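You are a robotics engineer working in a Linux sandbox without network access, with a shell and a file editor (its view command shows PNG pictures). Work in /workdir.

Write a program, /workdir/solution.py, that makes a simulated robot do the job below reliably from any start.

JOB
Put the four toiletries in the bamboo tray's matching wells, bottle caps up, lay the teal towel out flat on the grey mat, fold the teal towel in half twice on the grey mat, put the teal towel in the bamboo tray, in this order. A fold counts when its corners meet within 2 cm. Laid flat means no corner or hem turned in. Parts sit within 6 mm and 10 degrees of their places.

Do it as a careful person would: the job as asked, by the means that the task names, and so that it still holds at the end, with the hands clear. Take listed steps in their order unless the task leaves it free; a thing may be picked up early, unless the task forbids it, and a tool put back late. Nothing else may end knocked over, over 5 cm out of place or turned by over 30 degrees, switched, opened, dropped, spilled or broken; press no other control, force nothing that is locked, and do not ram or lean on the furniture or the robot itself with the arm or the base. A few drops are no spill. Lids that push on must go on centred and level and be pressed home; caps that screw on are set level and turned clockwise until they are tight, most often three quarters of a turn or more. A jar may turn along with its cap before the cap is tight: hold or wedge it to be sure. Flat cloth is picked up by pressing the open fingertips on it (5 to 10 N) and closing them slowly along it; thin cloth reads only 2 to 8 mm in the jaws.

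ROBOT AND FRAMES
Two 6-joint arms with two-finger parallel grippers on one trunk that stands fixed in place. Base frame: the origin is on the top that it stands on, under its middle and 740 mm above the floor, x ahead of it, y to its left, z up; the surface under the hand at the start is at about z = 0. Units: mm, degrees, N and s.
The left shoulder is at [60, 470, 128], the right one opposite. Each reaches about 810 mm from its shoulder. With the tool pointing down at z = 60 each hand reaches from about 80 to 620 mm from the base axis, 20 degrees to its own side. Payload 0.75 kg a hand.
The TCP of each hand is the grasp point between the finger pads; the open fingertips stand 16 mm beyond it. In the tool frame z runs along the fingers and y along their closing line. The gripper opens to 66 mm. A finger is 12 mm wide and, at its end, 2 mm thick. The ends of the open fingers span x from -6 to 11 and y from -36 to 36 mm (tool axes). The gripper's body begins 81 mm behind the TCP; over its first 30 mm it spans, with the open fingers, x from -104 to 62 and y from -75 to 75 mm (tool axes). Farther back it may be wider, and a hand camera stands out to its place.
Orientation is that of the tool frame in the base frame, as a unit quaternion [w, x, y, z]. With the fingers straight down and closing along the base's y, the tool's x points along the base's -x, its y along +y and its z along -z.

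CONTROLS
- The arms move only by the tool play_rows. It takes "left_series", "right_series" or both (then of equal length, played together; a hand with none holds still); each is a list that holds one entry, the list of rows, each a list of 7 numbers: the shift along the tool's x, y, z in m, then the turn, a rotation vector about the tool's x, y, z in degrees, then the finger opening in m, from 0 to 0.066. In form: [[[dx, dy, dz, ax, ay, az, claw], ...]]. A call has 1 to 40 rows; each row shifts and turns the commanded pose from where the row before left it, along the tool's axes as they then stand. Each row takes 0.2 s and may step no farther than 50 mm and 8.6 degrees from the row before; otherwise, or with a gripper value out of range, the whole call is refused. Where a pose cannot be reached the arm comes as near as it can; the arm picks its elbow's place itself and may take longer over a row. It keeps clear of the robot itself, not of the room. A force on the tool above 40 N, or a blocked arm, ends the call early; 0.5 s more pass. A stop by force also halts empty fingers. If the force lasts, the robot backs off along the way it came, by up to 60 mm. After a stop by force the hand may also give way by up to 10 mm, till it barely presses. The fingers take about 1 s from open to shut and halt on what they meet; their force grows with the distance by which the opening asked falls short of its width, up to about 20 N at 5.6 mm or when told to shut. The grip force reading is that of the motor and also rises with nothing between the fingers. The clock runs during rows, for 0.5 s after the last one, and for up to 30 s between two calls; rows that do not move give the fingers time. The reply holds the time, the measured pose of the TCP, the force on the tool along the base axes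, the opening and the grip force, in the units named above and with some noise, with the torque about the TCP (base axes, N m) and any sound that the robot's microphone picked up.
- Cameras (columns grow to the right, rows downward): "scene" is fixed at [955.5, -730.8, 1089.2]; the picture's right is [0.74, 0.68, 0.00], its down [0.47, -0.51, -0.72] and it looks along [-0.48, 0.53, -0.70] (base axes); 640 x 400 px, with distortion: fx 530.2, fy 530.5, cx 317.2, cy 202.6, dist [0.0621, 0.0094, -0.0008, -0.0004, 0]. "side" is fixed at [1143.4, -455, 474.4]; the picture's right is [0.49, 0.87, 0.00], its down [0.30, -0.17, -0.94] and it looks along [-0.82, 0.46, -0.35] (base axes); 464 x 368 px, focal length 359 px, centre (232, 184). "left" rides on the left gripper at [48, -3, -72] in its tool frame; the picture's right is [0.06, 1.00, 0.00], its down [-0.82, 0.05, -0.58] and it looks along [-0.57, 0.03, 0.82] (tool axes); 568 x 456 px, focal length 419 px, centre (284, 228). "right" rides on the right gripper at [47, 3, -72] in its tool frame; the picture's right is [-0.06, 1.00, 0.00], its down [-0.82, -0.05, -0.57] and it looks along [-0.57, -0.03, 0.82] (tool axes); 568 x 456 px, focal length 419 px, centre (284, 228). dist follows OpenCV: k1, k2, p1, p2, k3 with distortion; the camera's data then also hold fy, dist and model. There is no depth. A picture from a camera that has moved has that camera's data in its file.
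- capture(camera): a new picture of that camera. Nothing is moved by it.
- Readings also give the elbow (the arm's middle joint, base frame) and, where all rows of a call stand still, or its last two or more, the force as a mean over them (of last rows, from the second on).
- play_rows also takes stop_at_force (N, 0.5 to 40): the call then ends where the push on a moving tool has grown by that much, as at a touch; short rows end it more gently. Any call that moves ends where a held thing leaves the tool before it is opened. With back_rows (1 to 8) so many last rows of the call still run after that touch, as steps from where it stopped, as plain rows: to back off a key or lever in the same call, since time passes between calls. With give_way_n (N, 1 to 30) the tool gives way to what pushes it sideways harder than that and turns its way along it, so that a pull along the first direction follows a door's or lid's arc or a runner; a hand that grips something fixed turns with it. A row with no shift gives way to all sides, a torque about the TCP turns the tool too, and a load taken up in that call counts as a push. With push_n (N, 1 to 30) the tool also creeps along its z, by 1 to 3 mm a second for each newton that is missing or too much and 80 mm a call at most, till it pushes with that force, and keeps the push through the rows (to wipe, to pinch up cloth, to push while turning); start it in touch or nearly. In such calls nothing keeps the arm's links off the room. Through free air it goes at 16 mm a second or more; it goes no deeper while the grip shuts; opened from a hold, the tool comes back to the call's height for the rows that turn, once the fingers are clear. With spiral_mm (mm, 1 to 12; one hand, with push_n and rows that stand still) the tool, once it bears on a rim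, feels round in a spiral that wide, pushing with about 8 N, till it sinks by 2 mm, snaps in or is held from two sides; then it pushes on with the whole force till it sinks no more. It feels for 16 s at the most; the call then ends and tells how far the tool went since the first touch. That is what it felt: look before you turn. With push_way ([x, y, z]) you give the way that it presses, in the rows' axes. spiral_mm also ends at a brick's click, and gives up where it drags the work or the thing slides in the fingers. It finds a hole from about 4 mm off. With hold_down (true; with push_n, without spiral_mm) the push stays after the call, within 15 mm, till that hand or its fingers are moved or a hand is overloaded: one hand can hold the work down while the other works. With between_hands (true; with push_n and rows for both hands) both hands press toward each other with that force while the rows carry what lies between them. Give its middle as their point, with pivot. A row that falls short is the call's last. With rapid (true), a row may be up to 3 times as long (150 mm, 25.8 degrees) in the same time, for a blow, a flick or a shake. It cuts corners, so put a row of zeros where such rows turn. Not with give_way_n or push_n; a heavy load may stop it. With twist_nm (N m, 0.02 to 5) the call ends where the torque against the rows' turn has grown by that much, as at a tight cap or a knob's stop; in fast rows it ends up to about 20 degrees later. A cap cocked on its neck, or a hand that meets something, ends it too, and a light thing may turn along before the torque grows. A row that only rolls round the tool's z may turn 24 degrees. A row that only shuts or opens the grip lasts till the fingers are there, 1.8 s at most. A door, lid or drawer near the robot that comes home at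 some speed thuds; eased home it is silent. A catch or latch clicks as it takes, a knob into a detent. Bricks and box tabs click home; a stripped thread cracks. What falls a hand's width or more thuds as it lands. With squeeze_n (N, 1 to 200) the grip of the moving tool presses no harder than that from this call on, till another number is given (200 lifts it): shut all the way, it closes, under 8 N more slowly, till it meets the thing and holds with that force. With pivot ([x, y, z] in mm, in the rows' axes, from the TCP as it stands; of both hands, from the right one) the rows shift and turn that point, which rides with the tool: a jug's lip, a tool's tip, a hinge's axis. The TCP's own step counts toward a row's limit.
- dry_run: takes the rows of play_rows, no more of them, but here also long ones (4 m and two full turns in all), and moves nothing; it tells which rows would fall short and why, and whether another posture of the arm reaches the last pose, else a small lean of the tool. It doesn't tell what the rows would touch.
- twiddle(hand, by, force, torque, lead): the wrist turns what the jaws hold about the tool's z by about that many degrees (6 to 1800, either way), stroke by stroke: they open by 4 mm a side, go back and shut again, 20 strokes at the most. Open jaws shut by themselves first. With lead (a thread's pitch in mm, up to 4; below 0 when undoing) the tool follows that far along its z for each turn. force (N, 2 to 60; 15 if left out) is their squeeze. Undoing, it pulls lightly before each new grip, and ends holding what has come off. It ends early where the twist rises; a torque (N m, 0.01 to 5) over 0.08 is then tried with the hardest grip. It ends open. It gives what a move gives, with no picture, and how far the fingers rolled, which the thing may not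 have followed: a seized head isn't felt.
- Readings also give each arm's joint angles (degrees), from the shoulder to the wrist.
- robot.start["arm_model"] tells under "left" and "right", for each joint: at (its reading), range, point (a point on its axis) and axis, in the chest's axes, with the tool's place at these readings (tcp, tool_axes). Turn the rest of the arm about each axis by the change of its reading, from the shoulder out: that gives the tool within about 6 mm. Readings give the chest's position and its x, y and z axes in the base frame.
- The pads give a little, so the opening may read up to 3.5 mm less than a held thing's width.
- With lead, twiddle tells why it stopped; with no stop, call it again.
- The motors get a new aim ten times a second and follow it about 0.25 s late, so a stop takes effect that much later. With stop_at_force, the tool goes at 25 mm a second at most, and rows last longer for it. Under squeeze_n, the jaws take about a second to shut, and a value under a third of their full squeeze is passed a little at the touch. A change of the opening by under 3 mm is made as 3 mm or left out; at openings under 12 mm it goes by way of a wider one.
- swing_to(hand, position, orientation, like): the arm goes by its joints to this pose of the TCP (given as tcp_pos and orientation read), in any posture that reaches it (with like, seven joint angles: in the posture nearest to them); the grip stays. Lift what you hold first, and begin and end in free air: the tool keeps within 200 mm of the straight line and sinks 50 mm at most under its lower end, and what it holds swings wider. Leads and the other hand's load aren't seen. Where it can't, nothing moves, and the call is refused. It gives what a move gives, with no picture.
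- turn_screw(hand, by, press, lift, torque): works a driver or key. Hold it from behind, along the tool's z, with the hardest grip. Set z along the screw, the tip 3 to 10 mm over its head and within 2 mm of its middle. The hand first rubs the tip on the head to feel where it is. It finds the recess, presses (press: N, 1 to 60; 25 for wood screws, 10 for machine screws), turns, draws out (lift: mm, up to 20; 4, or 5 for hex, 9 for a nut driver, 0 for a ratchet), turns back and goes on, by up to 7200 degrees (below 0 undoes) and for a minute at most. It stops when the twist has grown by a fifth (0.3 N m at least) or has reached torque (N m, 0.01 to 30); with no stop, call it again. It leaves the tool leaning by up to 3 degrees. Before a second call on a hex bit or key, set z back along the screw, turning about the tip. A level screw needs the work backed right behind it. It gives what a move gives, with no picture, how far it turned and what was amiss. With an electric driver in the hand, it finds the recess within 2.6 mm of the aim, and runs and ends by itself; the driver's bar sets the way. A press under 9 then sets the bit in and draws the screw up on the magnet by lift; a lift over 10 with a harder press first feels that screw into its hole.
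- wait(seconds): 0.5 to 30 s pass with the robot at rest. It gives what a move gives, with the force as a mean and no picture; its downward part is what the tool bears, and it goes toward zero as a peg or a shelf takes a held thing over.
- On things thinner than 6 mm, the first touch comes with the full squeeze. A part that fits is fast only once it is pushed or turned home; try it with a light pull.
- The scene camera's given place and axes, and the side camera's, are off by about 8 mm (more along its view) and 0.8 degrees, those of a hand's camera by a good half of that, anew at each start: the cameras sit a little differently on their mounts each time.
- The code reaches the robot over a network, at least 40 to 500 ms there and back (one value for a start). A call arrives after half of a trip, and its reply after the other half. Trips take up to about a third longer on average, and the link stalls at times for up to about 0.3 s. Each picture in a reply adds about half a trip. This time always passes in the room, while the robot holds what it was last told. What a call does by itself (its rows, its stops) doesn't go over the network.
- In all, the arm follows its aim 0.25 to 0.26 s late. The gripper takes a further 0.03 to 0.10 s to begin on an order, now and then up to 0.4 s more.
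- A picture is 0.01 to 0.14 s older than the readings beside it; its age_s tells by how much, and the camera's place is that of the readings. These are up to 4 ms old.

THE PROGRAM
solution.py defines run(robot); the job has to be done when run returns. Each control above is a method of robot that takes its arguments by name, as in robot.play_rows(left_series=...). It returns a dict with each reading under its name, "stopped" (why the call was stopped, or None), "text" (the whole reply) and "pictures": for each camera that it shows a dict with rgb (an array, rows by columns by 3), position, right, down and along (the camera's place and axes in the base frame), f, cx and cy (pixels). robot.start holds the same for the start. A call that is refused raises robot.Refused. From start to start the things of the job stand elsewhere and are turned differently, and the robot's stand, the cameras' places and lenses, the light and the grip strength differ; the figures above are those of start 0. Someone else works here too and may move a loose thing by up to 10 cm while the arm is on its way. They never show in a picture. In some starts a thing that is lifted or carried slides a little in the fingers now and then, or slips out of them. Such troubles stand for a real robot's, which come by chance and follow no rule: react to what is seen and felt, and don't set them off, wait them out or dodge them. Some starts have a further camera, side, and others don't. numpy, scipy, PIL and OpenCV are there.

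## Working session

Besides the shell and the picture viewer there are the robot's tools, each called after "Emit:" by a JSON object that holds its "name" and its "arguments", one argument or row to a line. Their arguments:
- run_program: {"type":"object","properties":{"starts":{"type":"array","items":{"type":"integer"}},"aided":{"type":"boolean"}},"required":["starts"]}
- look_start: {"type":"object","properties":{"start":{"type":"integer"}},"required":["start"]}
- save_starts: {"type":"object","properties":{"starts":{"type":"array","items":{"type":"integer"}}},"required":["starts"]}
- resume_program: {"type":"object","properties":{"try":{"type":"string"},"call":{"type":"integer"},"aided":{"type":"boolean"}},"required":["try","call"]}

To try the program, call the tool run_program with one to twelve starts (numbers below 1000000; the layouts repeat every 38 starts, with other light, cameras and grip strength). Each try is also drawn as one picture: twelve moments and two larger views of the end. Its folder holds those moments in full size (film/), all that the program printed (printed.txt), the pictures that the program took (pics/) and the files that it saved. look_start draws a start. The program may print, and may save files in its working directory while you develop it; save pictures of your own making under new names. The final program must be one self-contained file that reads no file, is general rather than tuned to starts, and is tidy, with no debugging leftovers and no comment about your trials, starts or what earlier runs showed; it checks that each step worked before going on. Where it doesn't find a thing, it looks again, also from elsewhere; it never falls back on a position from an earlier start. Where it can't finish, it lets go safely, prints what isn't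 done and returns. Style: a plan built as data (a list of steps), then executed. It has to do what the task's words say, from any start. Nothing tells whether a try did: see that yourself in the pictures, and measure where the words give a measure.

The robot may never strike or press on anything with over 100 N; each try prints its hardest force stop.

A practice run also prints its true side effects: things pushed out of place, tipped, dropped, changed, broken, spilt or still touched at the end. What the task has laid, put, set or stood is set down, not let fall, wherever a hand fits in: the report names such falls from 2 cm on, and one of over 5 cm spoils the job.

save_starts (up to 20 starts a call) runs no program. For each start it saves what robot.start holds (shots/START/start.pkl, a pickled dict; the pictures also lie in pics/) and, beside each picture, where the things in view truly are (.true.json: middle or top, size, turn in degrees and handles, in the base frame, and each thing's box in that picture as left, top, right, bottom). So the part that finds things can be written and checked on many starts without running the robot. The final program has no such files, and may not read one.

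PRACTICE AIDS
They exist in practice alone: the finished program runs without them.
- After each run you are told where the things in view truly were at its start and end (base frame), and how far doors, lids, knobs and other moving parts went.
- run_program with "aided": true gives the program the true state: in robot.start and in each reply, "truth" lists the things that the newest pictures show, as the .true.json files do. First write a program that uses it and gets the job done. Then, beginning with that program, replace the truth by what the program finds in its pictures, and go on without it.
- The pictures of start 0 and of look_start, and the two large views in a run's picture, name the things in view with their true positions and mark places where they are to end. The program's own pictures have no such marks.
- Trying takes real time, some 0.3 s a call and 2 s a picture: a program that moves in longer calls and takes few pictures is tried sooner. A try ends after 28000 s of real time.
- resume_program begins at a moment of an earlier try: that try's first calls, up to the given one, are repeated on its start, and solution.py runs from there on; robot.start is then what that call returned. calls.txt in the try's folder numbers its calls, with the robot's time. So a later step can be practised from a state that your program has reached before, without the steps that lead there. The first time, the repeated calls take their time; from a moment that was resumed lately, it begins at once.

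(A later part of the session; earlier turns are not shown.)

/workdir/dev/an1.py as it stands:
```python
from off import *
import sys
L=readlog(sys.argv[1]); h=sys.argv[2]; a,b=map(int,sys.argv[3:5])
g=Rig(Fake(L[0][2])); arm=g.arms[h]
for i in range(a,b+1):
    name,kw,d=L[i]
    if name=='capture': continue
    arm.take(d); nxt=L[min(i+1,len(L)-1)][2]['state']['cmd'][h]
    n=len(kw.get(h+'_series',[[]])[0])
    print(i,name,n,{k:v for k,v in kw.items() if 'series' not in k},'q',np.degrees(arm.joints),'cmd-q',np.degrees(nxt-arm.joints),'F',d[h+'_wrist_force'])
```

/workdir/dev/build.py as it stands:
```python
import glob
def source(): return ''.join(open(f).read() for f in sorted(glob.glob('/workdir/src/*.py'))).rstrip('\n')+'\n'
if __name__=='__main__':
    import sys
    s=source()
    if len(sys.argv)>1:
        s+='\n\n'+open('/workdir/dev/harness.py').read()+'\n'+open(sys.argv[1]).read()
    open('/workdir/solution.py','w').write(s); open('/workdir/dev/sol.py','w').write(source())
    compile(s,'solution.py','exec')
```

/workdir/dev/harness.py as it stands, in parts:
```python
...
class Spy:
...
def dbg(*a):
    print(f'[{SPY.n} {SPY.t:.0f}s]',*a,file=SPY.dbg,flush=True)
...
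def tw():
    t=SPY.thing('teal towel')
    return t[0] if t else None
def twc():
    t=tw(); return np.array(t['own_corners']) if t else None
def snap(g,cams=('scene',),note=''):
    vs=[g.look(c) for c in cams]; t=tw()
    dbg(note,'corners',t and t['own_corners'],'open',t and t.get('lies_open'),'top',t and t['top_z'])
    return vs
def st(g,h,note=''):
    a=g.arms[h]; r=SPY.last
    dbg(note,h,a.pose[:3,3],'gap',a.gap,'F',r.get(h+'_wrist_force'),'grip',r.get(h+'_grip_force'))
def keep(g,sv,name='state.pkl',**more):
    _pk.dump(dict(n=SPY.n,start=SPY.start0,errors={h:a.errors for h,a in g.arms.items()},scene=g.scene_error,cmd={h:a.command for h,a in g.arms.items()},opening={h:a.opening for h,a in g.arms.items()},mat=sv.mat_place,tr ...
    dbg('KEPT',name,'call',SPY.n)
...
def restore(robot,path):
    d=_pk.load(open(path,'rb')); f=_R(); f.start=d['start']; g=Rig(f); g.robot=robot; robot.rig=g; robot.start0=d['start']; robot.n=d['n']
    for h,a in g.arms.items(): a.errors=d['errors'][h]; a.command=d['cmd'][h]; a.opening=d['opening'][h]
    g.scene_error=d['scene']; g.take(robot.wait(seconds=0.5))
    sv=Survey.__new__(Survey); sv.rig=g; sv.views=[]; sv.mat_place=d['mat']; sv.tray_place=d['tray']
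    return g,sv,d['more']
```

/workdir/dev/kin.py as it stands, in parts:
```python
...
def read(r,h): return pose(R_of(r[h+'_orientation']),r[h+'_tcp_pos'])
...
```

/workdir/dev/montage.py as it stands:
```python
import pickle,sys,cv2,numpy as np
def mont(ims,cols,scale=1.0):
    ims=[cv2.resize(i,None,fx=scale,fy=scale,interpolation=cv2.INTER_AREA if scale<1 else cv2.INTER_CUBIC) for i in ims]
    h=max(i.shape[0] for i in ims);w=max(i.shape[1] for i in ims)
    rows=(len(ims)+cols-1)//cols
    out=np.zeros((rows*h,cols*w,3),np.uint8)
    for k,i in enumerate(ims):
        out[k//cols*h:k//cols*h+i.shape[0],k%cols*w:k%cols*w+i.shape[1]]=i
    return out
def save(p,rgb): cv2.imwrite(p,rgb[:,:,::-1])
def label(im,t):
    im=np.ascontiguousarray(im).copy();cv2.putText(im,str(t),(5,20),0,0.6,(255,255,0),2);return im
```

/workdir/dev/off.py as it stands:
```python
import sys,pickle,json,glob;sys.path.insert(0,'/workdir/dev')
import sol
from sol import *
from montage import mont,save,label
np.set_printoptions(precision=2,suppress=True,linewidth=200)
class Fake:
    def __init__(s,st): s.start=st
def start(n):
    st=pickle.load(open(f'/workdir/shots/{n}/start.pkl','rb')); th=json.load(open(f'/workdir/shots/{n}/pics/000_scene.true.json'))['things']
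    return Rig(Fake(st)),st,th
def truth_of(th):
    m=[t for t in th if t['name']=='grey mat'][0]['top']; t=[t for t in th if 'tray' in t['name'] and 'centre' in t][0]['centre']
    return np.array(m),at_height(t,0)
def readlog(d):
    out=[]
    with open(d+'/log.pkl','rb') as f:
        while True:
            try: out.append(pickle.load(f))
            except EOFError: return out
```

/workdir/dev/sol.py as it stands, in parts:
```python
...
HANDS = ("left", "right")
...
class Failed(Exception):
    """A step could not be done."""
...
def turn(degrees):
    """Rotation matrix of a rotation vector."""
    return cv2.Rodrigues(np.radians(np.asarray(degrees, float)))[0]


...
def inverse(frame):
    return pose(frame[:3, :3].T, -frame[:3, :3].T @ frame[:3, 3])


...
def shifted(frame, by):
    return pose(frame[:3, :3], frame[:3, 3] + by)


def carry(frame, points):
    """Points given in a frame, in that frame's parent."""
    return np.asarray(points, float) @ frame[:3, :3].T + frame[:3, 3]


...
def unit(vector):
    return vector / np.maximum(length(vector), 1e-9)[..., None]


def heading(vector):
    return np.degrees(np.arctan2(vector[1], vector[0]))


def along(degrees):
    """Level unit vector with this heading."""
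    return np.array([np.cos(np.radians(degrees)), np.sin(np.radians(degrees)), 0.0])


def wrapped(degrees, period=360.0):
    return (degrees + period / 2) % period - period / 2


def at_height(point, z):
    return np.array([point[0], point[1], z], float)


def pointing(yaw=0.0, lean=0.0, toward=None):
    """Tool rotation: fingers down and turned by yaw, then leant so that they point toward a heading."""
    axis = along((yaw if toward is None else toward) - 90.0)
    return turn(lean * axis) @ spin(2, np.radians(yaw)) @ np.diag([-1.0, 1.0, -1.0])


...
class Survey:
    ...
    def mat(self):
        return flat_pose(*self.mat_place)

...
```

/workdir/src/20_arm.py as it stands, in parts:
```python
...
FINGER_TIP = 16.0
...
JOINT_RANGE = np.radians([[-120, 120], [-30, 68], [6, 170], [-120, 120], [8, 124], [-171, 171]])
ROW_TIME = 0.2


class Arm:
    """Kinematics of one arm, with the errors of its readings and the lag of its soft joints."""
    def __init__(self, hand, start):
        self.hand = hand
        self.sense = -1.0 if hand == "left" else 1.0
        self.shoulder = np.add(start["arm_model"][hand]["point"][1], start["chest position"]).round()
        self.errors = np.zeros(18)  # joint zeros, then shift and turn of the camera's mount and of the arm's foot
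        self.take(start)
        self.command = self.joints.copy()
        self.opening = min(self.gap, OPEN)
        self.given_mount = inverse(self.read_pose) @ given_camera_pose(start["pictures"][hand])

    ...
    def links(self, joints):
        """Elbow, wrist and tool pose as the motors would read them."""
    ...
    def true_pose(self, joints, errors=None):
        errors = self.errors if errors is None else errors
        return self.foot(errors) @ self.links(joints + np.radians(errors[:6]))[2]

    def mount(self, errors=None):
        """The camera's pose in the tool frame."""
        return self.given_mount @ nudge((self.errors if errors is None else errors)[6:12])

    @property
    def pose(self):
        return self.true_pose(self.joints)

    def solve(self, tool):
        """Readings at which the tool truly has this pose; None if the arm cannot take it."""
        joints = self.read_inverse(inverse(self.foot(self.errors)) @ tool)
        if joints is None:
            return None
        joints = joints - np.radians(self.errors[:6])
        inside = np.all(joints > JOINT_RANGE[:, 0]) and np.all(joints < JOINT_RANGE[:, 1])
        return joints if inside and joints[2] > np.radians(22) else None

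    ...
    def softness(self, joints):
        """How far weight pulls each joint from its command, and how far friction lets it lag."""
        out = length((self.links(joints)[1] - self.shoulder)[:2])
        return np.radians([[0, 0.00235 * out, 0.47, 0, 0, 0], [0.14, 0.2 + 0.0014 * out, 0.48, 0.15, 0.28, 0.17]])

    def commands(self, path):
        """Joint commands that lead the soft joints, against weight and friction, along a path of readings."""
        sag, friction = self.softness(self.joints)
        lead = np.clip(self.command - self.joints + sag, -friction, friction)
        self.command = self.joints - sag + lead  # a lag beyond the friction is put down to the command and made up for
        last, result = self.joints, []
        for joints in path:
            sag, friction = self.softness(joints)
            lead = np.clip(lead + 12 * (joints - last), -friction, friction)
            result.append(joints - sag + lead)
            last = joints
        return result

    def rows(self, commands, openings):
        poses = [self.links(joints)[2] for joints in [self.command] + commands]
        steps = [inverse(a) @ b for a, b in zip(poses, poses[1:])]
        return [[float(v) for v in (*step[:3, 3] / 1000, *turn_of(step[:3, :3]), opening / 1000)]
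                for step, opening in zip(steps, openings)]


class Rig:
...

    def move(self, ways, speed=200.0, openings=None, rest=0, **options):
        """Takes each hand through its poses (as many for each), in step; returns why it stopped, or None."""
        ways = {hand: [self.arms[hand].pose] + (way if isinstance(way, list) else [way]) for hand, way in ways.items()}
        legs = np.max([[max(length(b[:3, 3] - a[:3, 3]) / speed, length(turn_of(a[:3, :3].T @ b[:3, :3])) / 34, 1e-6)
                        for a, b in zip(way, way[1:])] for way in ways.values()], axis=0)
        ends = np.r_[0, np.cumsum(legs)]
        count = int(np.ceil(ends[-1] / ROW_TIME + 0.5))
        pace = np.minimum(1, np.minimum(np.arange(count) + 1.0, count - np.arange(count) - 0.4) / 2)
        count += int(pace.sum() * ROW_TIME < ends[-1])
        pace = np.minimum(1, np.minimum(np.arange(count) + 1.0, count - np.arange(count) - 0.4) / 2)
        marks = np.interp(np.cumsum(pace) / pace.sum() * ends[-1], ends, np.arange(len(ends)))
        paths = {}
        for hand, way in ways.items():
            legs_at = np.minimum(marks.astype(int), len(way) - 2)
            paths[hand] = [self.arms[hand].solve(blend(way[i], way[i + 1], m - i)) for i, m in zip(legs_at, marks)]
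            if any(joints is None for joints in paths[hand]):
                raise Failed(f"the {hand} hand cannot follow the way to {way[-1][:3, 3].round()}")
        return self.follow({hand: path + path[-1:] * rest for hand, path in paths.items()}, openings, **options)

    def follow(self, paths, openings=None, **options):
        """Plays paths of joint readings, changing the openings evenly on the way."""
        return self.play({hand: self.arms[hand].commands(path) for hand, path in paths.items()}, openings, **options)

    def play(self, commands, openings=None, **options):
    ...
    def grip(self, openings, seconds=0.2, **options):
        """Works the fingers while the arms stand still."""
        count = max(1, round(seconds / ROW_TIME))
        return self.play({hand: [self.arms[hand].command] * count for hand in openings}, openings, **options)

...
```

```bash
cd /workdir && python3 - <<'E'
p='src/20_arm.py'; s=open(p).read()
a=s.index("    def commands(self, path):"); b=s.index("    def rows(self, commands, openings):")
s=s[:a]+'''    def flex(self, joints, push):
        """How far beyond its reading each joint has to be commanded for the fingertips to push down with a force."""
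        def height(values):
            return carry(self.links(values)[2], TIP[:3, 3])[2]
        return np.array([height(joints) - height(joints + 1e-4 * axis) for axis in np.eye(6)]) * 10 * push / STIFFNESS

    def commands(self, path, push=0.0):
        """Joint commands that lead the soft joints, against weight and friction, along a path of readings."""
        sag, friction = self.softness(self.joints)
        lead = np.clip(self.command - self.joints + sag - self.flex(self.joints, self.push), -friction, friction)
        if not self.push:
            self.command = self.joints - sag + lead  # in free air, any further lag is the command's and is made up for
        last, result = self.joints, []
        for index, joints in enumerate(path):
            sag, friction = self.softness(joints)
            lead = np.clip(lead + 12 * (joints - last), -friction, friction)
            result.append(joints - sag + lead + (self.flex(joints, push) if push and index >= len(path) - 2 else 0))
            last = joints
        self.push = push
        return result

'''+s[b:]
s=s.replace("ROW_TIME = 0.2\n","ROW_TIME = 0.2\nSTIFFNESS = np.array([180.0, 180.0, 170.0, 45.0, 45.0, 45.0])  # N m per radian\nTIP = pose(np.eye(3), [4.0, 0.0, FINGER_TIP])  # the middle between the fingertips, in the tool frame\n")
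s=s.replace("        self.command = self.joints.copy()\n        self.opening","        self.command, self.push = self.joints.copy(), 0.0\n        self.opening")
s=s.replace("def move(self, ways, speed=200.0, openings=None, rest=0, **options):","def move(self, ways, speed=200.0, openings=None, rest=0, push=0.0, **options):")
s=s.replace('''        return self.follow({hand: path + path[-1:] * rest for hand, path in paths.items()}, openings, **options)

    def follow(self, paths, openings=None, **options):
        """Plays paths of joint readings, changing the openings evenly on the way."""
        return self.play({hand: self.arms[hand].commands(path) for hand, path in paths.items()}, openings, **options)
''','''        commands = {hand: self.arms[hand].commands(path + path[-1:] * rest, push) for hand, path in paths.items()}
        return self.play(commands, openings, **options)

    def press(self, hands, push):
        """Bears down with a force on what the fingertips touch."""
        self.play({hand: self.arms[hand].commands([self.arms[hand].joints] * 2, push) for hand in hands})
''')
s=s.replace('''    def solve(self, tool):''','''    @property
    def tip(self):
        return self.pose @ TIP

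    def solve(self, tool):''')
open(p,'w').write(s)
E
cat > dev/cl.py <<'E'
def tool_at(g,h,p,R,spare=4):
    a=g.arms[h]
    axis = along(heading(np.subtract(p, a.shoulder)) - 90.0)
    for lean in range(0,100,2):
        Ts=[pose(turn((lean-l)*axis)@R,p)@inverse(TIP) for l in (0,spare)]
        if all(a.solve(T) is not None for T in Ts): return Ts[0]
    for lean in range(0,-100,-2):
        Ts=[pose(turn((lean+l)*axis)@R,p)@inverse(TIP) for l in (0,spare)]
        if all(a.solve(T) is not None for T in Ts): return Ts[0]
    raise Failed(f'{h} {p}')
def pinch_rot(g,h,p,yaw,lean0=0,both=True):
    a=g.arms[h]; best=None
    for yw in (yaw,yaw+180)[:1+both]:
        for lean in range(-50,51,2):
            R=pointing(yw,lean); qs=[a.solve(pose(R,p+[0,0,dz])@inverse(TIP)) for dz in (-5,45)]
            if any(q is None for q in qs): continue
            c=abs(lean-lean0*(1 if yw==yaw else -1))+0.05*abs(np.degrees(qs[0][5]-qs[0][0]))+max(0,50-np.degrees(qs[1][2]))*0.7
            if best is None or c<best[0]: best=(c,R,wrapped(yw),lean)
    dbg('pinch rot',h,p,best[2:])
    return best[1]
def pinch(g,spots,opening=40,push=7,shut=2.0,pics=()):
    T={h:pose(R,p)@inverse(TIP) for h,(p,R) in spots.items()}
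    g.move({h:[tool_at(g,h,at_height(p,max(90,p[2]+60)),R),shifted(T[h],[0,0,35])] for h,(p,R) in spots.items()},openings={h:opening for h in T})
    g.move({h:shifted(T[h],[0,0,12]) for h in T},speed=60)
    g.move(T,speed=40,push=push,rest=1)
    for h in T: st(g,h,'touch'); dbg('off',g.arms[h].pose[:3,3]-T[h][:3,3])
    g.press(T,push)
    for h in T: st(g,h,'press')
    if pics: snap(g,pics)
    g.grip({h:0 for h in T},shut)
    for h in T: st(g,h,'shut')
    g.move({h:shifted(T[h],[0,0,25]) for h in T},speed=60)
    for h in T: st(g,h,'lift')
def go(g,ways,speed=120,**k):
    g.move({h:[tool_at(g,h,np.array(p,float),R) for p,R in w] for h,w in ways.items()},speed=speed,**k)
def release(g,hands,opening=40,up=60):
    g.grip({h:opening for h in hands},1.0)
    go(g,{h:[(g.arms[h].tip[:3,3]+[0,0,up],g.arms[h].pose[:3,:3])] for h in hands},speed=80)
def park(g,M,hands=HANDS):
    P={'left':M+[-130,300,200],'right':M+[-130,-330,200]}
    go(g,{h:[(P[h],pointing(0,0))] for h in hands},speed=200)
E
cat > dev/exp_c2.py <<'E'
def run(robot):
    robot=Spy(robot); g,sv,_=restore(robot,'/workdir/runs/008_start0/state.pkl'); M=sv.mat[:3,3]
    snap(g)
    C=twc(); ctr=np.array(tw()['centre']); c=C[3]; d=unit(at_height(ctr-c,0))
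    p=at_height(c+d*24,1); R=pinch_rot(g,'right',p,heading(-d))
    pinch(g,{'right':(p,R)},opening=36,pics=('right',)); snap(g,('right',))
    go(g,{'right':[([450,-250,250],R),([400,-50,480],pointing(45,0)),([400,20,510],pointing(45,0))]},rest=3); st(g,'right'); snap(g,('scene','side'))
    go(g,{'right':[([400,-100,400],pointing(45,0)),([400,-300,150],pointing(-45,0)),([400,-430,60],pointing(-90,0)),([400,-480,40],pointing(-90,0))]},rest=1); snap(g,('scene','side'))
    go(g,{'left':[([330,60,220],pointing(0,-10))]},rest=1); snap(g,('left',))
    keep(g,sv)
E
sed -i "s#open('/workdir/dev/harness.py').read()+'\\\\n'+#open('/workdir/dev/harness.py').read()+'\\\\n'+open('/workdir/dev/cl.py').read()+'\\\\n'+#" dev/build.py; cat dev/build.py | grep harness; python3 dev/build.py dev/exp_c2.py; sed -n 20,30p runs/008_start0/calls.txt
```

```text
        s+='\n\n'+open('/workdir/dev/harness.py').read()+'\n'+open('/workdir/dev/cl.py').read()+'\n'+open(sys.argv[1]).read()
20 27.8 s capture
21 28.1 s capture
22 33.5 s play_rows
23 33.7 s capture
24 34.0 s capture
25 36.3 s play_rows
26 37.8 s play_rows
27 39.0 s play_rows
28 40.1 s play_rows
29 41.8 s play_rows
30 43.6 s play_rows
```

Emit:
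{"name": "resume_program", "arguments": {
  "try": "008_start0",
  "call": 22,
  "aided": true
}}

```text
start 0: the program ran to its end; ended at 66 s after 18 calls; force stops 0; side effects: none; picture: runs/009_start0/film.png
truly, at the start (base frame, mm): boxed soap middle [543.0, 242.0, 11.0], turned 55.0 degrees; toothpaste carton middle [548.0, 405.0, 38.0], turned -41.0 degrees; little shampoo bottle middle [562.0, 322.0, 39.0], turned 7.0 degrees; little shampoo bottle middle [534.0, 494.0, 39.0], turned 70.0 degrees; teal towel middle [405.0, -295.0, 21.0], its own corners [[426.0, -331.0, 3.0], [330.0, -385.0, 16.0], [382.0, -164.0, 3.0], [542.0, -282.0, 3.0]], 33% lying open; grey mat top [385.0, -30.0, 0.0], turned 90.0 degrees; bamboo tray top [338.0, 391.0, 6.0], turned 90.0 degrees; bamboo tray middle [338.0, 360.0, 12.0], turned 90.0 degrees
truly, at the end (base frame, mm): boxed soap middle [543.0, 242.0, 11.0], turned 55.0 degrees; toothpaste carton middle [548.0, 405.0, 38.0], turned -41.0 degrees; little shampoo bottle middle [562.0, 322.0, 39.0], turned 7.0 degrees; little shampoo bottle middle [534.0, 494.0, 39.0], turned 70.0 degrees; teal towel middle [406.0, -295.0, 20.0], its own corners [[426.0, -331.0, 3.0], [331.0, -385.0, 16.0], [380.0, -158.0, 3.0], [549.0, -284.0, 3.0]], 34% lying open; grey mat top [385.0, -30.0, 0.0], turned 90.0 degrees; bamboo tray top [338.0, 391.0, 6.0], turned 90.0 degrees; bamboo tray middle [338.0, 360.0, 12.0], turned 90.0 degrees
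```

```bash
cd /workdir && cat runs/009_start0/dbg.txt | cut -c1-300; cat > dev/pics.py <<'E'
import sys,glob,cv2
sys.path.insert(0,'/workdir/dev')
from montage import *
d=sys.argv[1]; d=d if '/' in d else '/workdir/runs/'+d
fs=sorted(glob.glob(d+'/pics/*.png'),key=lambda f:int(f.split('/')[-1].split('_')[0]))
fs=[f for f in fs if not f.split('/')[-1].startswith('000')]
sel=sys.argv[2] if len(sys.argv)>2 else ':'
cols=int(sys.argv[3]) if len(sys.argv)>3 else 3
sc=float(sys.argv[4]) if len(sys.argv)>4 else 0.75
print(len(fs))
fs=eval('fs[%s]'%sel) if ':' in sel else [fs[int(i)] for i in sel.split(',')]
save('/workdir/view/a.png',mont([label(cv2.imread(f)[:,:,::-1],f.split('/')[-1][:-4]) for f in fs],cols,sc))
E
python3 dev/pics.py 009_start0 1:3 2 1
```

```text
[24 35s]  corners [[426.0, -331.0, 3.0], [330.0, -385.0, 16.0], [382.0, -164.0, 3.0], [542.0, -282.0, 3.0]] open 0.33 top 68.0
[24 35s] pinch rot right [ 518.1 -284.3    1. ] (np.float64(5.420595283762367), 0)
[27 41s] touch right [ 521.  -285.4   17.2] gap 35.3 F [-7.2, -2.4, 19.6] grip 0.0
[27 41s] off [-1.1 -1.5  0.2]
[28 42s] press right [ 521.  -285.4   17.2] gap 35.3 F [-8.9, -4.0, 15.8] grip 0.2
[29 42s]  corners [[426.0, -331.0, 3.0], [330.0, -385.0, 16.0], [382.0, -164.0, 3.0], [542.0, -281.0, 4.0]] open 0.33 top 68.0
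[30 46s] shut right [ 521.  -280.8   17.5] gap 0.0 F [7.6, 3.4, 16.8] grip 15.8
[31 47s] STOP stopped in row 4 (right hand): the held thing left the tool; the commanded pose is now the measured one
[31 47s] lift right [ 520.1 -283.4   41.2] gap 0.0 F [-8.3, -3.7, -1.6] grip 15.7
[32 47s]  corners [[426.0, -331.0, 3.0], [331.0, -385.0, 16.0], [380.0, -158.0, 3.0], [549.0, -284.0, 3.0]] open 0.34 top 67.0
[33 54s]  right [386.3   5.7 524.2] gap 0.0 F [-5.3, -9.7, -9.8] grip 15.7
[35 54s]  corners [[426.0, -331.0, 3.0], [331.0, -385.0, 16.0], [380.0, -158.0, 3.0], [549.0, -284.0, 3.0]] open 0.34 top 67.0
[38 62s]  corners [[426.0, -331.0, 3.0], [331.0, -385.0, 16.0], [380.0, -158.0, 3.0], [549.0, -284.0, 3.0]] open 0.34 top 67.0
[40 66s]  corners [[426.0, -331.0, 3.0], [331.0, -385.0, 16.0], [380.0, -158.0, 3.0], [549.0, -284.0, 3.0]] open 0.34 top 67.0
[40 66s] KEPT state.pkl call 40
8
```

View /workdir/view/a.png

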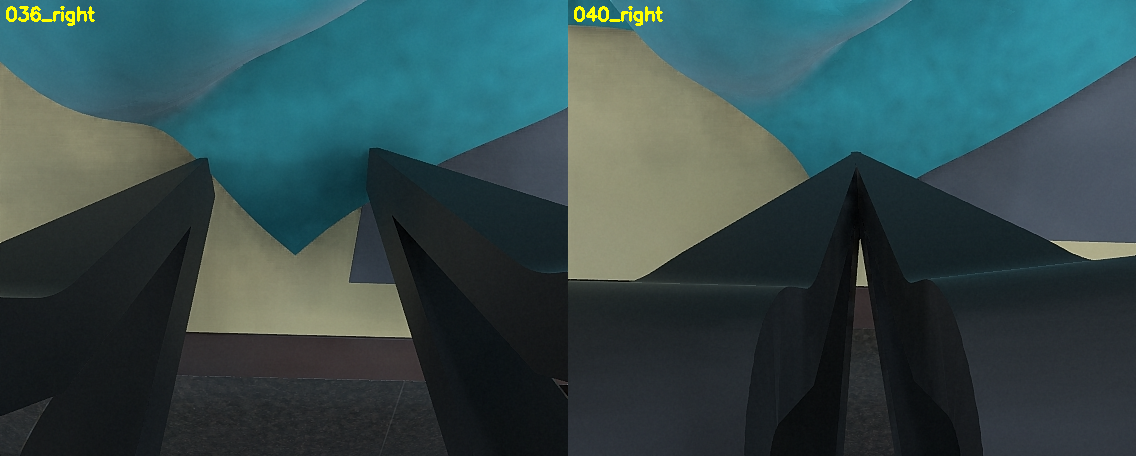

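```bash
cd /workdir && sed -i 's/c+d\*24,1/c+d*32,1/; s/opening=36,/opening=36,push=4,/' dev/exp_c2.py && python3 dev/build.py dev/exp_c2.py
```

```text
(no output)
```

Emit:
{"name": "resume_program", "arguments": {
  "try": "008_start0",
  "call": 22,
  "aided": true
}}

```text
start 0: the program ran to its end; ended at 67 s after 18 calls; force stops 0; side effects: wg towel is still touched; picture: runs/010_start0/film.png
truly, at the start (base frame, mm): boxed soap middle [543.0, 242.0, 11.0], turned 55.0 degrees; toothpaste carton middle [548.0, 405.0, 38.0], turned -41.0 degrees; little shampoo bottle middle [562.0, 322.0, 39.0], turned 7.0 degrees; little shampoo bottle middle [534.0, 494.0, 39.0], turned 70.0 degrees; teal towel middle [405.0, -295.0, 21.0], its own corners [[426.0, -331.0, 3.0], [330.0, -385.0, 16.0], [382.0, -164.0, 3.0], [542.0, -282.0, 3.0]], 33% lying open; grey mat top [385.0, -30.0, 0.0], turned 90.0 degrees; bamboo tray top [338.0, 391.0, 6.0], turned 90.0 degrees; bamboo tray middle [338.0, 360.0, 12.0], turned 90.0 degrees
truly, at the end (base frame, mm): boxed soap middle [543.0, 242.0, 11.0], turned 55.0 degrees; toothpaste carton middle [548.0, 405.0, 38.0], turned -41.0 degrees; little shampoo bottle middle [562.0, 322.0, 39.0], turned 7.0 degrees; little shampoo bottle middle [534.0, 494.0, 39.0], turned 70.0 degrees; teal towel middle [424.0, -252.0, 13.0], its own corners [[447.0, -119.0, 22.0], [366.0, -45.0, 3.0], [576.0, -290.0, 5.0], [401.0, -501.0, 49.0]], 49% lying open; grey mat top [385.0, -30.0, 0.0], turned 90.0 degrees; bamboo tray top [338.0, 391.0, 6.0], turned 90.0 degrees; bamboo tray middle [338.0, 360.0, 12.0], turned 90.0 degrees
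```

```bash
cd /workdir && cat runs/010_start0/dbg.txt | cut -c1-300; python3 dev/pics.py 010_start0 1: 3 0.85
```

```text
[24 35s]  corners [[426.0, -331.0, 3.0], [330.0, -385.0, 16.0], [382.0, -164.0, 3.0], [542.0, -282.0, 3.0]] open 0.33 top 68.0
[24 35s] pinch rot right [ 510.1 -285.     1. ] (np.float64(5.420595283762367), 0)
[27 41s] touch right [ 512.2 -286.6   17.2] gap 35.3 F [-0.2, -0.4, 17.8] grip 0.0
[27 41s] off [-1.9 -2.   0.2]
[28 42s] press right [ 512.2 -286.6   17.3] gap 35.3 F [4.1, 1.4, 16.0] grip 0.0
[29 42s]  corners [[426.0, -331.0, 3.0], [330.0, -385.0, 16.0], [382.0, -164.0, 3.0], [542.0, -281.0, 4.0]] open 0.33 top 68.0
[30 47s] shut right [ 511.9 -282.1   17.6] gap 3.7 F [4.1, 2.4, 13.2] grip 19.6
[31 48s] lift right [ 511.  -284.2   40.3] gap 3.4 F [1.1, 0.7, -6.7] grip 19.9
[32 48s]  corners [[426.0, -331.0, 3.0], [330.0, -385.0, 16.0], [375.0, -151.0, 3.0], [536.0, -285.0, 40.0]] open 0.33 top 67.0
[33 55s]  right [393.4   7.7 515.3] gap 3.1 F [-7.8, -11.7, -12.4] grip 19.9
[35 55s]  corners [[399.0, 87.0, 142.0], [360.0, 36.0, 30.0], [427.0, -49.0, 291.0], [403.0, 14.0, 538.0]] open 0.11 top 538.0
[38 63s]  corners [[447.0, -119.0, 22.0], [366.0, -45.0, 3.0], [576.0, -290.0, 5.0], [401.0, -501.0, 49.0]] open 0.49 top 49.0
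[40 66s]  corners [[447.0, -119.0, 22.0], [366.0, -45.0, 3.0], [576.0, -290.0, 5.0], [401.0, -501.0, 49.0]] open 0.49 top 49.0
[40 66s] KEPT state.pkl call 40
8
```

View /workdir/view/a.png

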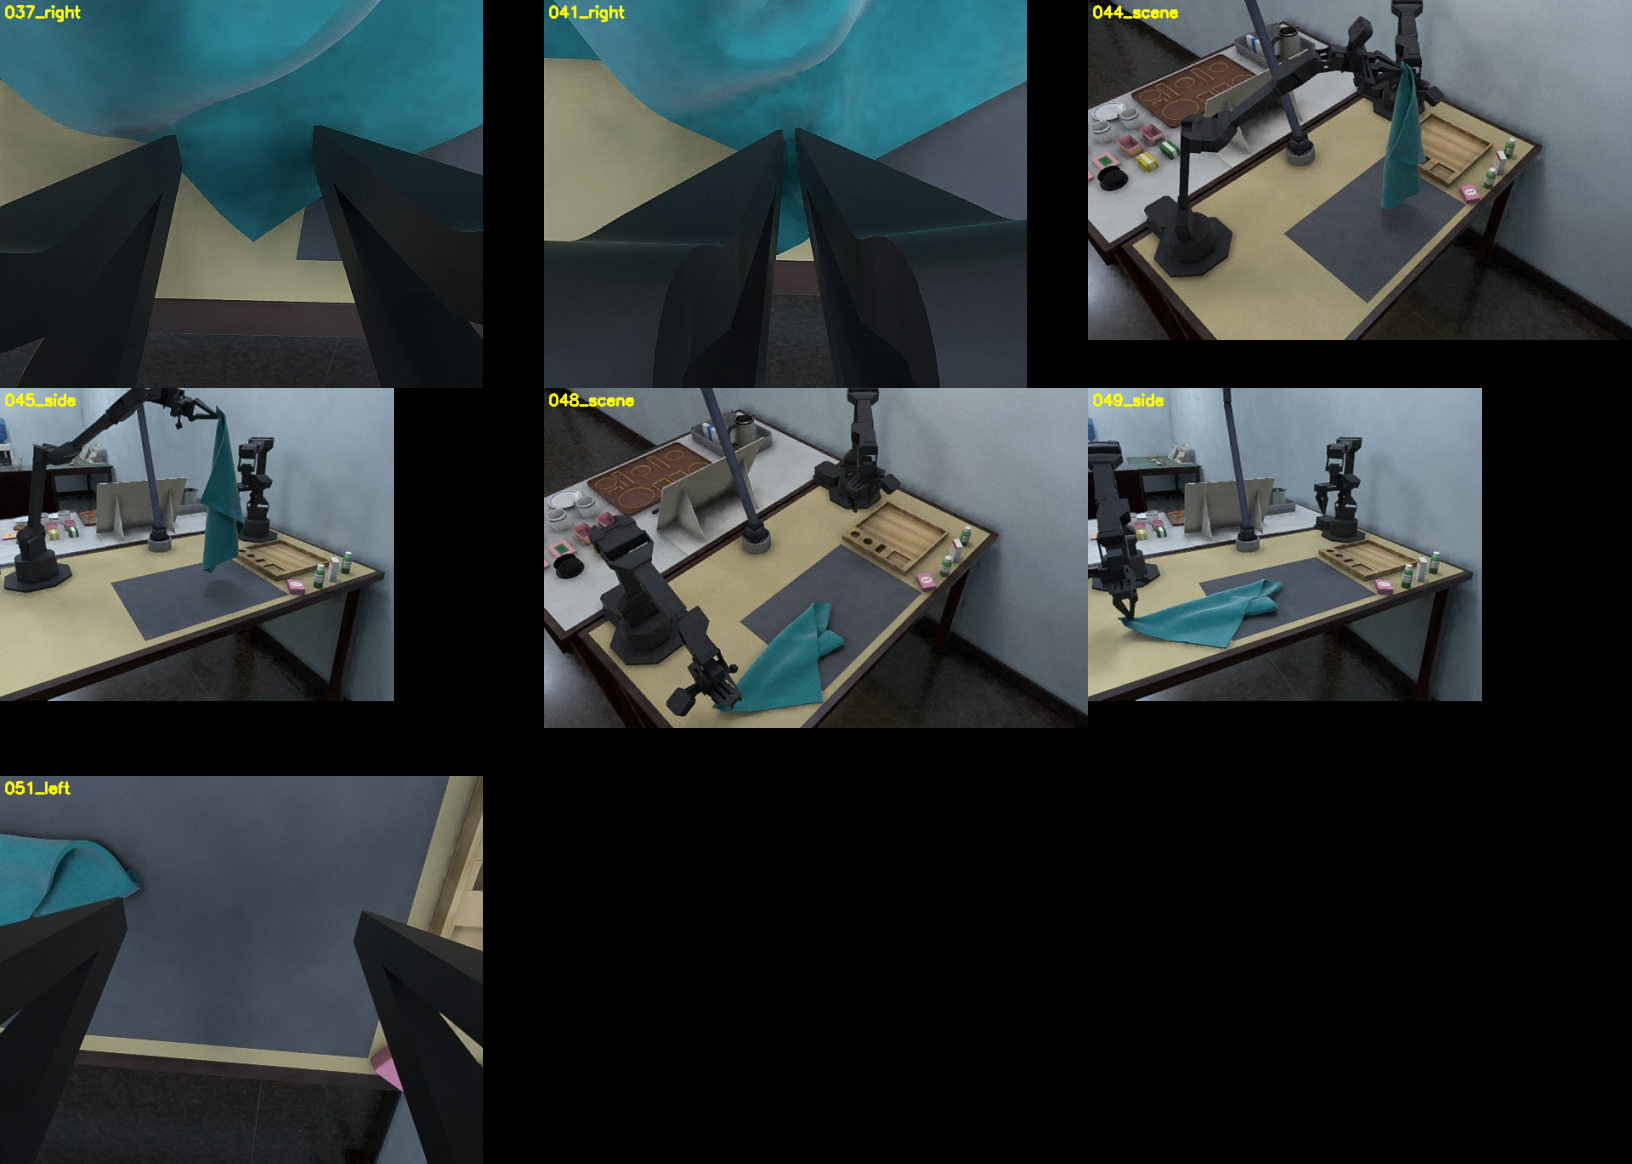

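```bash
cd /workdir/dev && python3 an1.py ../runs/010_start0 right 1 10; python3 an1.py ../runs/009_start0 right 1 10
```

```text
Traceback (most recent call last):
  File "/workdir/dev/an1.py", line 4, in <module>
    g=Rig(Fake(L[0][2])); arm=g.arms[h]
  File "/workdir/dev/sol.py", line 238, in __init__
    self.arms = {hand: Arm(hand, robot.start) for hand in HANDS}
                       ~~~^^^^^^^^^^^^^^^^^^^
  File "/workdir/dev/sol.py", line 131, in __init__
    self.given_mount = inverse(self.read_pose) @ given_camera_pose(start["pictures"][hand])
                                                                   ~~~~~~~~~~~~~~~~~^^^^^^
KeyError: 'left'
Traceback (most recent call last):
  File "/workdir/dev/an1.py", line 4, in <module>
    g=Rig(Fake(L[0][2])); arm=g.arms[h]
  File "/workdir/dev/sol.py", line 238, in __init__
    self.arms = {hand: Arm(hand, robot.start) for hand in HANDS}
                       ~~~^^^^^^^^^^^^^^^^^^^
  File "/workdir/dev/sol.py", line 131, in __init__
    self.given_mount = inverse(self.read_pose) @ given_camera_pose(start["pictures"][hand])
                                                                   ~~~~~~~~~~~~~~~~~^^^^^^
KeyError: 'left'
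```

```bash
cd /workdir/dev && sed -i "s/g=Rig(Fake(L\[0\]\[2\]))/g=start(0)[0]/" an1.py && python3 an1.py ../runs/010_start0 right 1 10; python3 an1.py ../runs/009_start0 right 1 10
```

```text
1 wait 0 {'seconds': 0.5} q [ 25.63   8.99  71.87  11.27 120.19  27.74] cmd-q [ 0.05 -0.39 -0.59  0.46 -0.02 -0.14] F [-9.7, -4.5, -5.3]
3 play_rows 9 {} q [22.44 31.31 78.65 -0.62 69.02 15.09] cmd-q [ 0.14 -0.26 -0.38 -0.15 -0.24  0.04] F [2.1, 0.7, 4.8]
4 play_rows 4 {} q [22.49 32.86 80.4  -0.64 65.73 15.3 ] cmd-q [ 0.14 -0.26 -0.38 -0.15 -0.28  0.06] F [0.8, -0.2, 4.9]
5 play_rows 4 {} q [22.68 33.6  81.43 -0.73 63.74 14.97] cmd-q [ 0.24  0.75 -0.27 -0.06 -0.15  0.05] F [-0.2, -0.4, 17.8]
6 play_rows 2 {} q [22.68 33.59 81.42 -0.73 63.76 14.97] cmd-q [ 0.14  0.37 -0.27 -0.06 -0.16  0.05] F [4.1, 1.4, 16.0]
8 play_rows 10 {} q [23.19 33.62 81.32 -0.75 63.47 15.14] cmd-q [-0.37  0.34 -0.17 -0.05  0.12 -0.12] F [4.1, 2.4, 13.2]
9 play_rows 4 {} q [22.92 31.92 79.6  -0.48 67.54 15.19] cmd-q [-0.27 -1.93 -1.49 -0.01  0.28  0.16] F [1.1, 0.7, -6.7]
1 wait 0 {'seconds': 0.5} q [ 25.63   8.99  71.87  11.27 120.19  27.74] cmd-q [ 0.05 -0.39 -0.59  0.46 -0.02 -0.14] F [-9.7, -4.5, -5.3]
3 play_rows 10 {} q [22.18 32.89 75.9  -0.54 70.41 14.67] cmd-q [ 0.14 -0.37 -0.21 -0.15 -0.28  0.16] F [1.9, 0.7, 4.7]
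4 play_rows 4 {} q [22.35 34.43 77.94 -0.64 66.25 15.03] cmd-q [ 0.14 -0.27 -0.47 -0.15  0.19  0.05] F [1.6, 0.7, 4.1]
5 play_rows 4 {} q [22.43 35.11 78.72 -0.76 64.83 14.95] cmd-q [ 0.22  1.12  0.18 -0.02 -0.11 -0.21] F [-7.2, -2.4, 19.6]
6 play_rows 2 {} q [22.43 35.11 78.72 -0.76 64.83 14.84] cmd-q [ 0.14  0.84  0.18 -0.02 -0.11 -0.05] F [-8.9, -4.0, 15.8]
8 play_rows 10 {} q [22.91 35.07 78.73 -0.7  64.36 14.94] cmd-q [-0.33  0.87  0.18 -0.09  0.37 -0.15] F [7.6, 3.4, 16.8]
9 play_rows 4 {} q [22.64 33.29 77.01 -0.59 68.43 15.17] cmd-q [0. 0. 0. 0. 0. 0.] F [-8.3, -3.7, -1.6]
```

```bash
cd /workdir && sed -i 's/STIFFNESS = np.array(\[180.0, 180.0, 170.0, 45.0, 45.0, 45.0\])/STIFFNESS = np.array([300.0, 300.0, 280.0, 70.0, 70.0, 70.0])/' src/20_arm.py && cat > dev/exp_c3.py <<'E'
def run(robot):
    robot=Spy(robot); g,sv,_=restore(robot,'/workdir/runs/010_start0/state.pkl'); M=sv.mat[:3,3]
    snap(g)
    C=twc(); c=C[1]; d=unit(at_height(C[3]-c,0))
    p=at_height(c+d*30,3); R=pinch_rot(g,'left',p,heading(-d))
    pinch(g,{'left':(p,R)},opening=40,push=7,pics=('left',)); snap(g,('left',))
    Rr=g.arms['right'].pose[:3,:3]; 
    L=pointing(90,0); Rr=pointing(-90,0)
    go(g,{'right':[([380,-380,200],Rr),([330,-245,300],Rr)],'left':[([370,0,200],L),([330,185,300],L)]},rest=2); snap(g,('scene','side'))
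    go(g,{'right':[([300,-245,200],Rr),([400,-245,100],Rr),([520,-245,30],Rr)],'left':[([300,185,200],L),([400,185,100],L),([520,185,30],L)]},rest=1); snap(g,('scene','side'))
    keep(g,sv)
E
python3 dev/build.py dev/exp_c3.py; tail -3 runs/010_start0/calls.txt
```

```text
38 63.7 s capture
39 66.5 s play_rows
40 66.7 s capture
```

Emit:
{"name": "resume_program", "arguments": {
  "try": "010_start0",
  "call": 40,
  "aided": true
}}

```text
start 0: the program ran to its end; ended at 94 s after 16 calls; force stops 0; side effects: wg towel is still touched; picture: runs/011_start0/film.png
truly, at the start (base frame, mm): boxed soap middle [543.0, 242.0, 11.0], turned 55.0 degrees; toothpaste carton middle [548.0, 405.0, 38.0], turned -41.0 degrees; little shampoo bottle middle [562.0, 322.0, 39.0], turned 7.0 degrees; little shampoo bottle middle [534.0, 494.0, 39.0], turned 70.0 degrees; teal towel middle [405.0, -295.0, 21.0], its own corners [[426.0, -331.0, 3.0], [330.0, -385.0, 16.0], [382.0, -164.0, 3.0], [542.0, -282.0, 3.0]], 33% lying open; grey mat top [385.0, -30.0, 0.0], turned 90.0 degrees; bamboo tray top [338.0, 391.0, 6.0], turned 90.0 degrees; bamboo tray middle [338.0, 360.0, 12.0], turned 90.0 degrees
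truly, at the end (base frame, mm): boxed soap middle [543.0, 242.0, 11.0], turned 55.0 degrees; toothpaste carton middle [548.0, 405.0, 38.0], turned -41.0 degrees; little shampoo bottle middle [562.0, 322.0, 39.0], turned 7.0 degrees; little shampoo bottle middle [534.0, 494.0, 39.0], turned 70.0 degrees; teal towel middle [467.0, -16.0, 11.0], its own corners [[307.0, 65.0, 3.0], [515.0, 234.0, 31.0], [339.0, -85.0, 3.0], [522.0, -272.0, 37.0]], 54% lying open; grey mat top [385.0, -30.0, 0.0], turned 90.0 degrees; bamboo tray top [338.0, 391.0, 6.0], turned 90.0 degrees; bamboo tray middle [338.0, 360.0, 12.0], turned 90.0 degrees
```

```bash
cd /workdir && cat runs/011_start0/dbg.txt | cut -c1-300; python3 dev/pics.py 011_start0 1: 3 0.85
```

```text
[42 68s]  corners [[447.0, -119.0, 22.0], [366.0, -45.0, 3.0], [576.0, -290.0, 5.0], [401.0, -501.0, 49.0]] open 0.49 top 49.0
[42 68s] pinch rot left [368.3 -74.9   3. ] (np.float64(94.38909680577939), -20)
[45 76s] touch left [366.5 -67.1  20. ] gap 39.1 F [3.9, -7.6, 16.8] grip 0.1
[45 76s] off [-1.1 -1.4  3.3]
[46 77s] press left [366.2 -66.9  20.2] gap 39.4 F [-6.8, 9.7, 12.5] grip 0.0
[47 77s]  corners [[448.0, -118.0, 23.0], [376.0, -44.0, 3.0], [576.0, -290.0, 5.0], [400.0, -502.0, 48.0]] open 0.49 top 48.0
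[48 81s] shut left [374.7 -63.1  20. ] gap 4.0 F [-3.3, 6.8, 11.5] grip 20.5
[49 82s] lift left [368.4 -63.9  38.9] gap 3.4 F [3.1, -3.9, -7.0] grip 19.7
[50 82s]  corners [[455.0, -120.0, 23.0], [350.0, -44.0, 10.0], [576.0, -291.0, 5.0], [400.0, -502.0, 48.0]] open 0.49 top 48.0
[53 88s]  corners [[351.0, 63.0, 77.0], [328.0, 234.0, 300.0], [348.0, -85.0, 100.0], [331.0, -272.0, 306.0]] open 0.19 top 312.0
[56 93s]  corners [[307.0, 65.0, 3.0], [515.0, 234.0, 31.0], [339.0, -85.0, 3.0], [522.0, -272.0, 37.0]] open 0.54 top 44.0
[56 93s] KEPT state.pkl call 56
8
```

View /workdir/view/a.png

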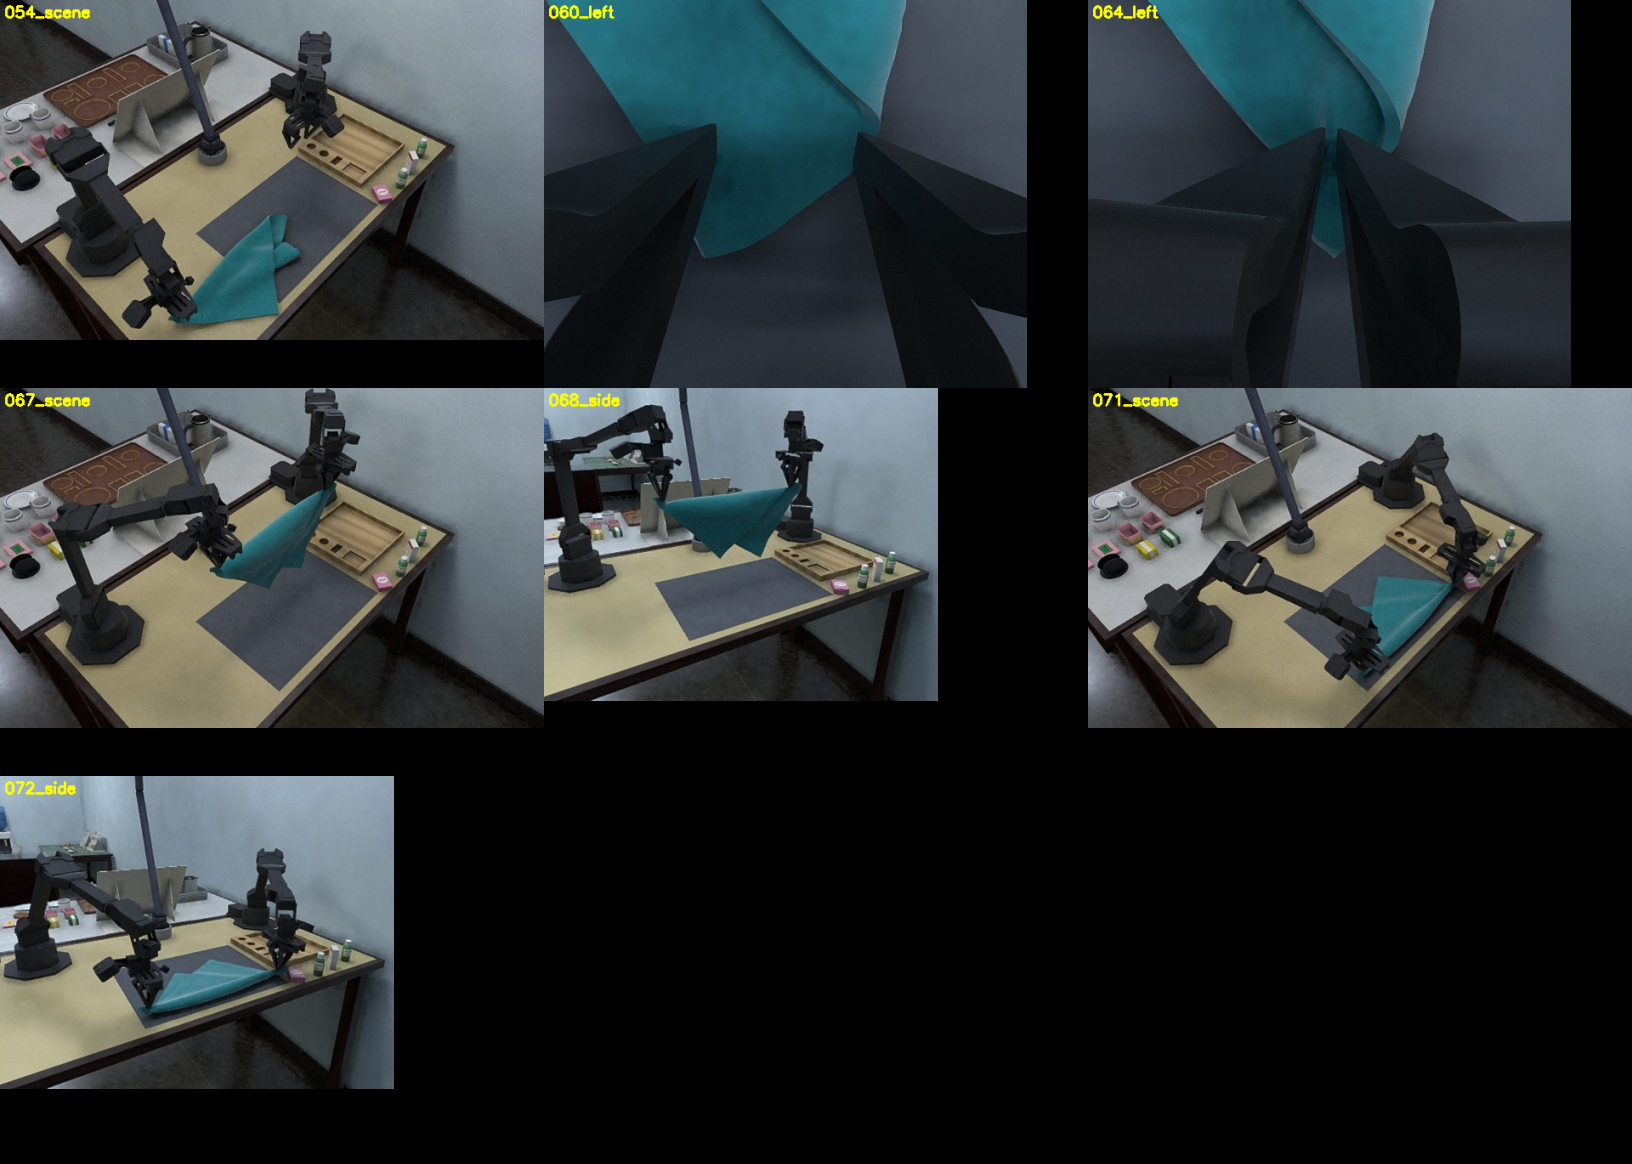

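```bash
cd /workdir && cat >> dev/cl.py <<'E'
def bis(C,i,j=None,k=None):
    return unit(unit(at_height(C[(i+1)%4]-C[i],0))+unit(at_height(C[(i-1)%4]-C[i],0)))
def rot_for(g,h,p,yaw,lean0=0): return pinch_rot(g,h,p,yaw,lean0,both=False)
def overview(g,M,note=''):
    go(g,{'left':[(M+[-60,280,260],pointing(0,0))],'right':[(M+[-60,-300,260],pointing(0,0))]},speed=200,rest=1)
    return snap(g,('scene','side'),note)
E
cat > dev/exp_c4.py <<'E'
def run(robot):
    robot=Spy(robot); g,sv,_=restore(robot,'/workdir/runs/011_start0/state.pkl'); M=sv.mat[:3,3]
    go(g,{h:[(at_height(g.arms[h].tip[:3,3],8)+[-10,0,0],g.arms[h].pose[:3,:3])] for h in HANDS},speed=60)
    release(g,HANDS,up=100); snap(g,('left','right'))
    C=twc(); S={}
    for h,i in (('right',3),('left',0)):
        d=bis(C,i) if i==0 else unit(at_height(C[1]-C[3],0)+[-100,0,0]); p=at_height(C[i]+d*32,1); S[h]=(p,rot_for(g,h,p,heading(d)))
    pinch(g,S,opening=36,push=7,pics=('left','right')); snap(g,('left','right'))
    L=pointing(-45,0); Rr=pointing(45,0); w=178; y=M[1]; x0=M[0]-145+22
    go(g,{'right':[([480,y-w-20,200],Rr),([520,y-w,330],Rr)],'left':[([400,y+w-40,200],L),([520,y+w,330],L)]},rest=3); snap(g,('scene','side'))
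    way=[(520,270),(400,170),(x0+60,50),(x0,15)]
    go(g,{'right':[([x,y-w,z],Rr) for x,z in way],'left':[([x,y+w,z],L) for x,z in way]},rest=1); snap(g,('scene','side'))
    keep(g,sv,'held.pkl')
    release(g,HANDS,up=100); snap(g,('left','right'))
    overview(g,M)
    keep(g,sv)
E
python3 dev/build.py dev/exp_c4.py
```

```text
(no output)
```

Emit:
{"name": "resume_program", "arguments": {
  "try": "011_start0",
  "call": 56,
  "aided": true
}}

```text
start 0: the program crashed; ended at 102 s after 6 calls; force stops 0; side effects: none; picture: runs/012_start0/film.png
truly, at the start (base frame, mm): boxed soap middle [543.0, 242.0, 11.0], turned 55.0 degrees; toothpaste carton middle [548.0, 405.0, 38.0], turned -41.0 degrees; little shampoo bottle middle [562.0, 322.0, 39.0], turned 7.0 degrees; little shampoo bottle middle [534.0, 494.0, 39.0], turned 70.0 degrees; teal towel middle [405.0, -295.0, 21.0], its own corners [[426.0, -331.0, 3.0], [330.0, -385.0, 16.0], [382.0, -164.0, 3.0], [542.0, -282.0, 3.0]], 33% lying open; grey mat top [385.0, -30.0, 0.0], turned 90.0 degrees; bamboo tray top [338.0, 391.0, 6.0], turned 90.0 degrees; bamboo tray middle [338.0, 360.0, 12.0], turned 90.0 degrees
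truly, at the end (base frame, mm): boxed soap middle [543.0, 242.0, 11.0], turned 55.0 degrees; toothpaste carton middle [548.0, 405.0, 38.0], turned -41.0 degrees; little shampoo bottle middle [562.0, 322.0, 39.0], turned 7.0 degrees; little shampoo bottle middle [534.0, 494.0, 39.0], turned 70.0 degrees; teal towel middle [467.0, -12.0, 7.0], its own corners [[305.0, 64.0, 3.0], [515.0, 230.0, 20.0], [338.0, -85.0, 3.0], [545.0, -257.0, 22.0]], 59% lying open; grey mat top [385.0, -30.0, 0.0], turned 90.0 degrees; bamboo tray middle [338.0, 360.0, 12.0], turned 90.0 degrees
Traceback (most recent call last):
  File "solution.py", line 714, in run
    pinch(g,S,opening=36,push=7,pics=('left','right')); snap(g,('left','right'))
    ~~~~~^^^^^^^^^^^^^^^^^^^^^^^^^^^^^^^^^^^^^^^^^^^^^
  File "solution.py", line 681, in pinch
    g.move({h:[tool_at(g,h,at_height(p,max(90,p[2]+60)),R),shifted(T[h],[0,0,35])] for h,(p,R) in spots.items()},openings={h:opening for h in T})
    ~~~~~~^^^^^^^^^^^^^^^^^^^^^^^^^^^^^^^^^^^^^^^^^^^^^^^^^^^^^^^^^^^^^^^^^^^^^^^^^^^^^^^^^^^^^^^^^^^^^^^^^^^^^^^^^^^^^^^^^^^^^^^^^^^^^^^^^^^^^^^
  File "solution.py", line 275, in move
    raise Failed(f"the {hand} hand cannot follow the way to {way[-1][:3, 3].round()}")
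<run_path>.Failed: the right hand cannot follow the way to [ 536. -222.   52.]
```

```bash
cd /workdir && cat runs/012_start0/dbg.txt | cut -c1-300; python3 dev/pics.py 012_start0 -14: 4 0.7
```

```text
[62 102s]  corners [[305.0, 64.0, 3.0], [515.0, 230.0, 20.0], [338.0, -85.0, 3.0], [545.0, -257.0, 22.0]] open 0.59 top 27.0
[62 102s] pinch rot right [ 536.7 -226.1    1. ] (np.float64(104.9460614665121), 0)
[62 102s] pinch rot left [336.7  59.9   1. ] (np.float64(-7.445171731110349), 0)
3
```

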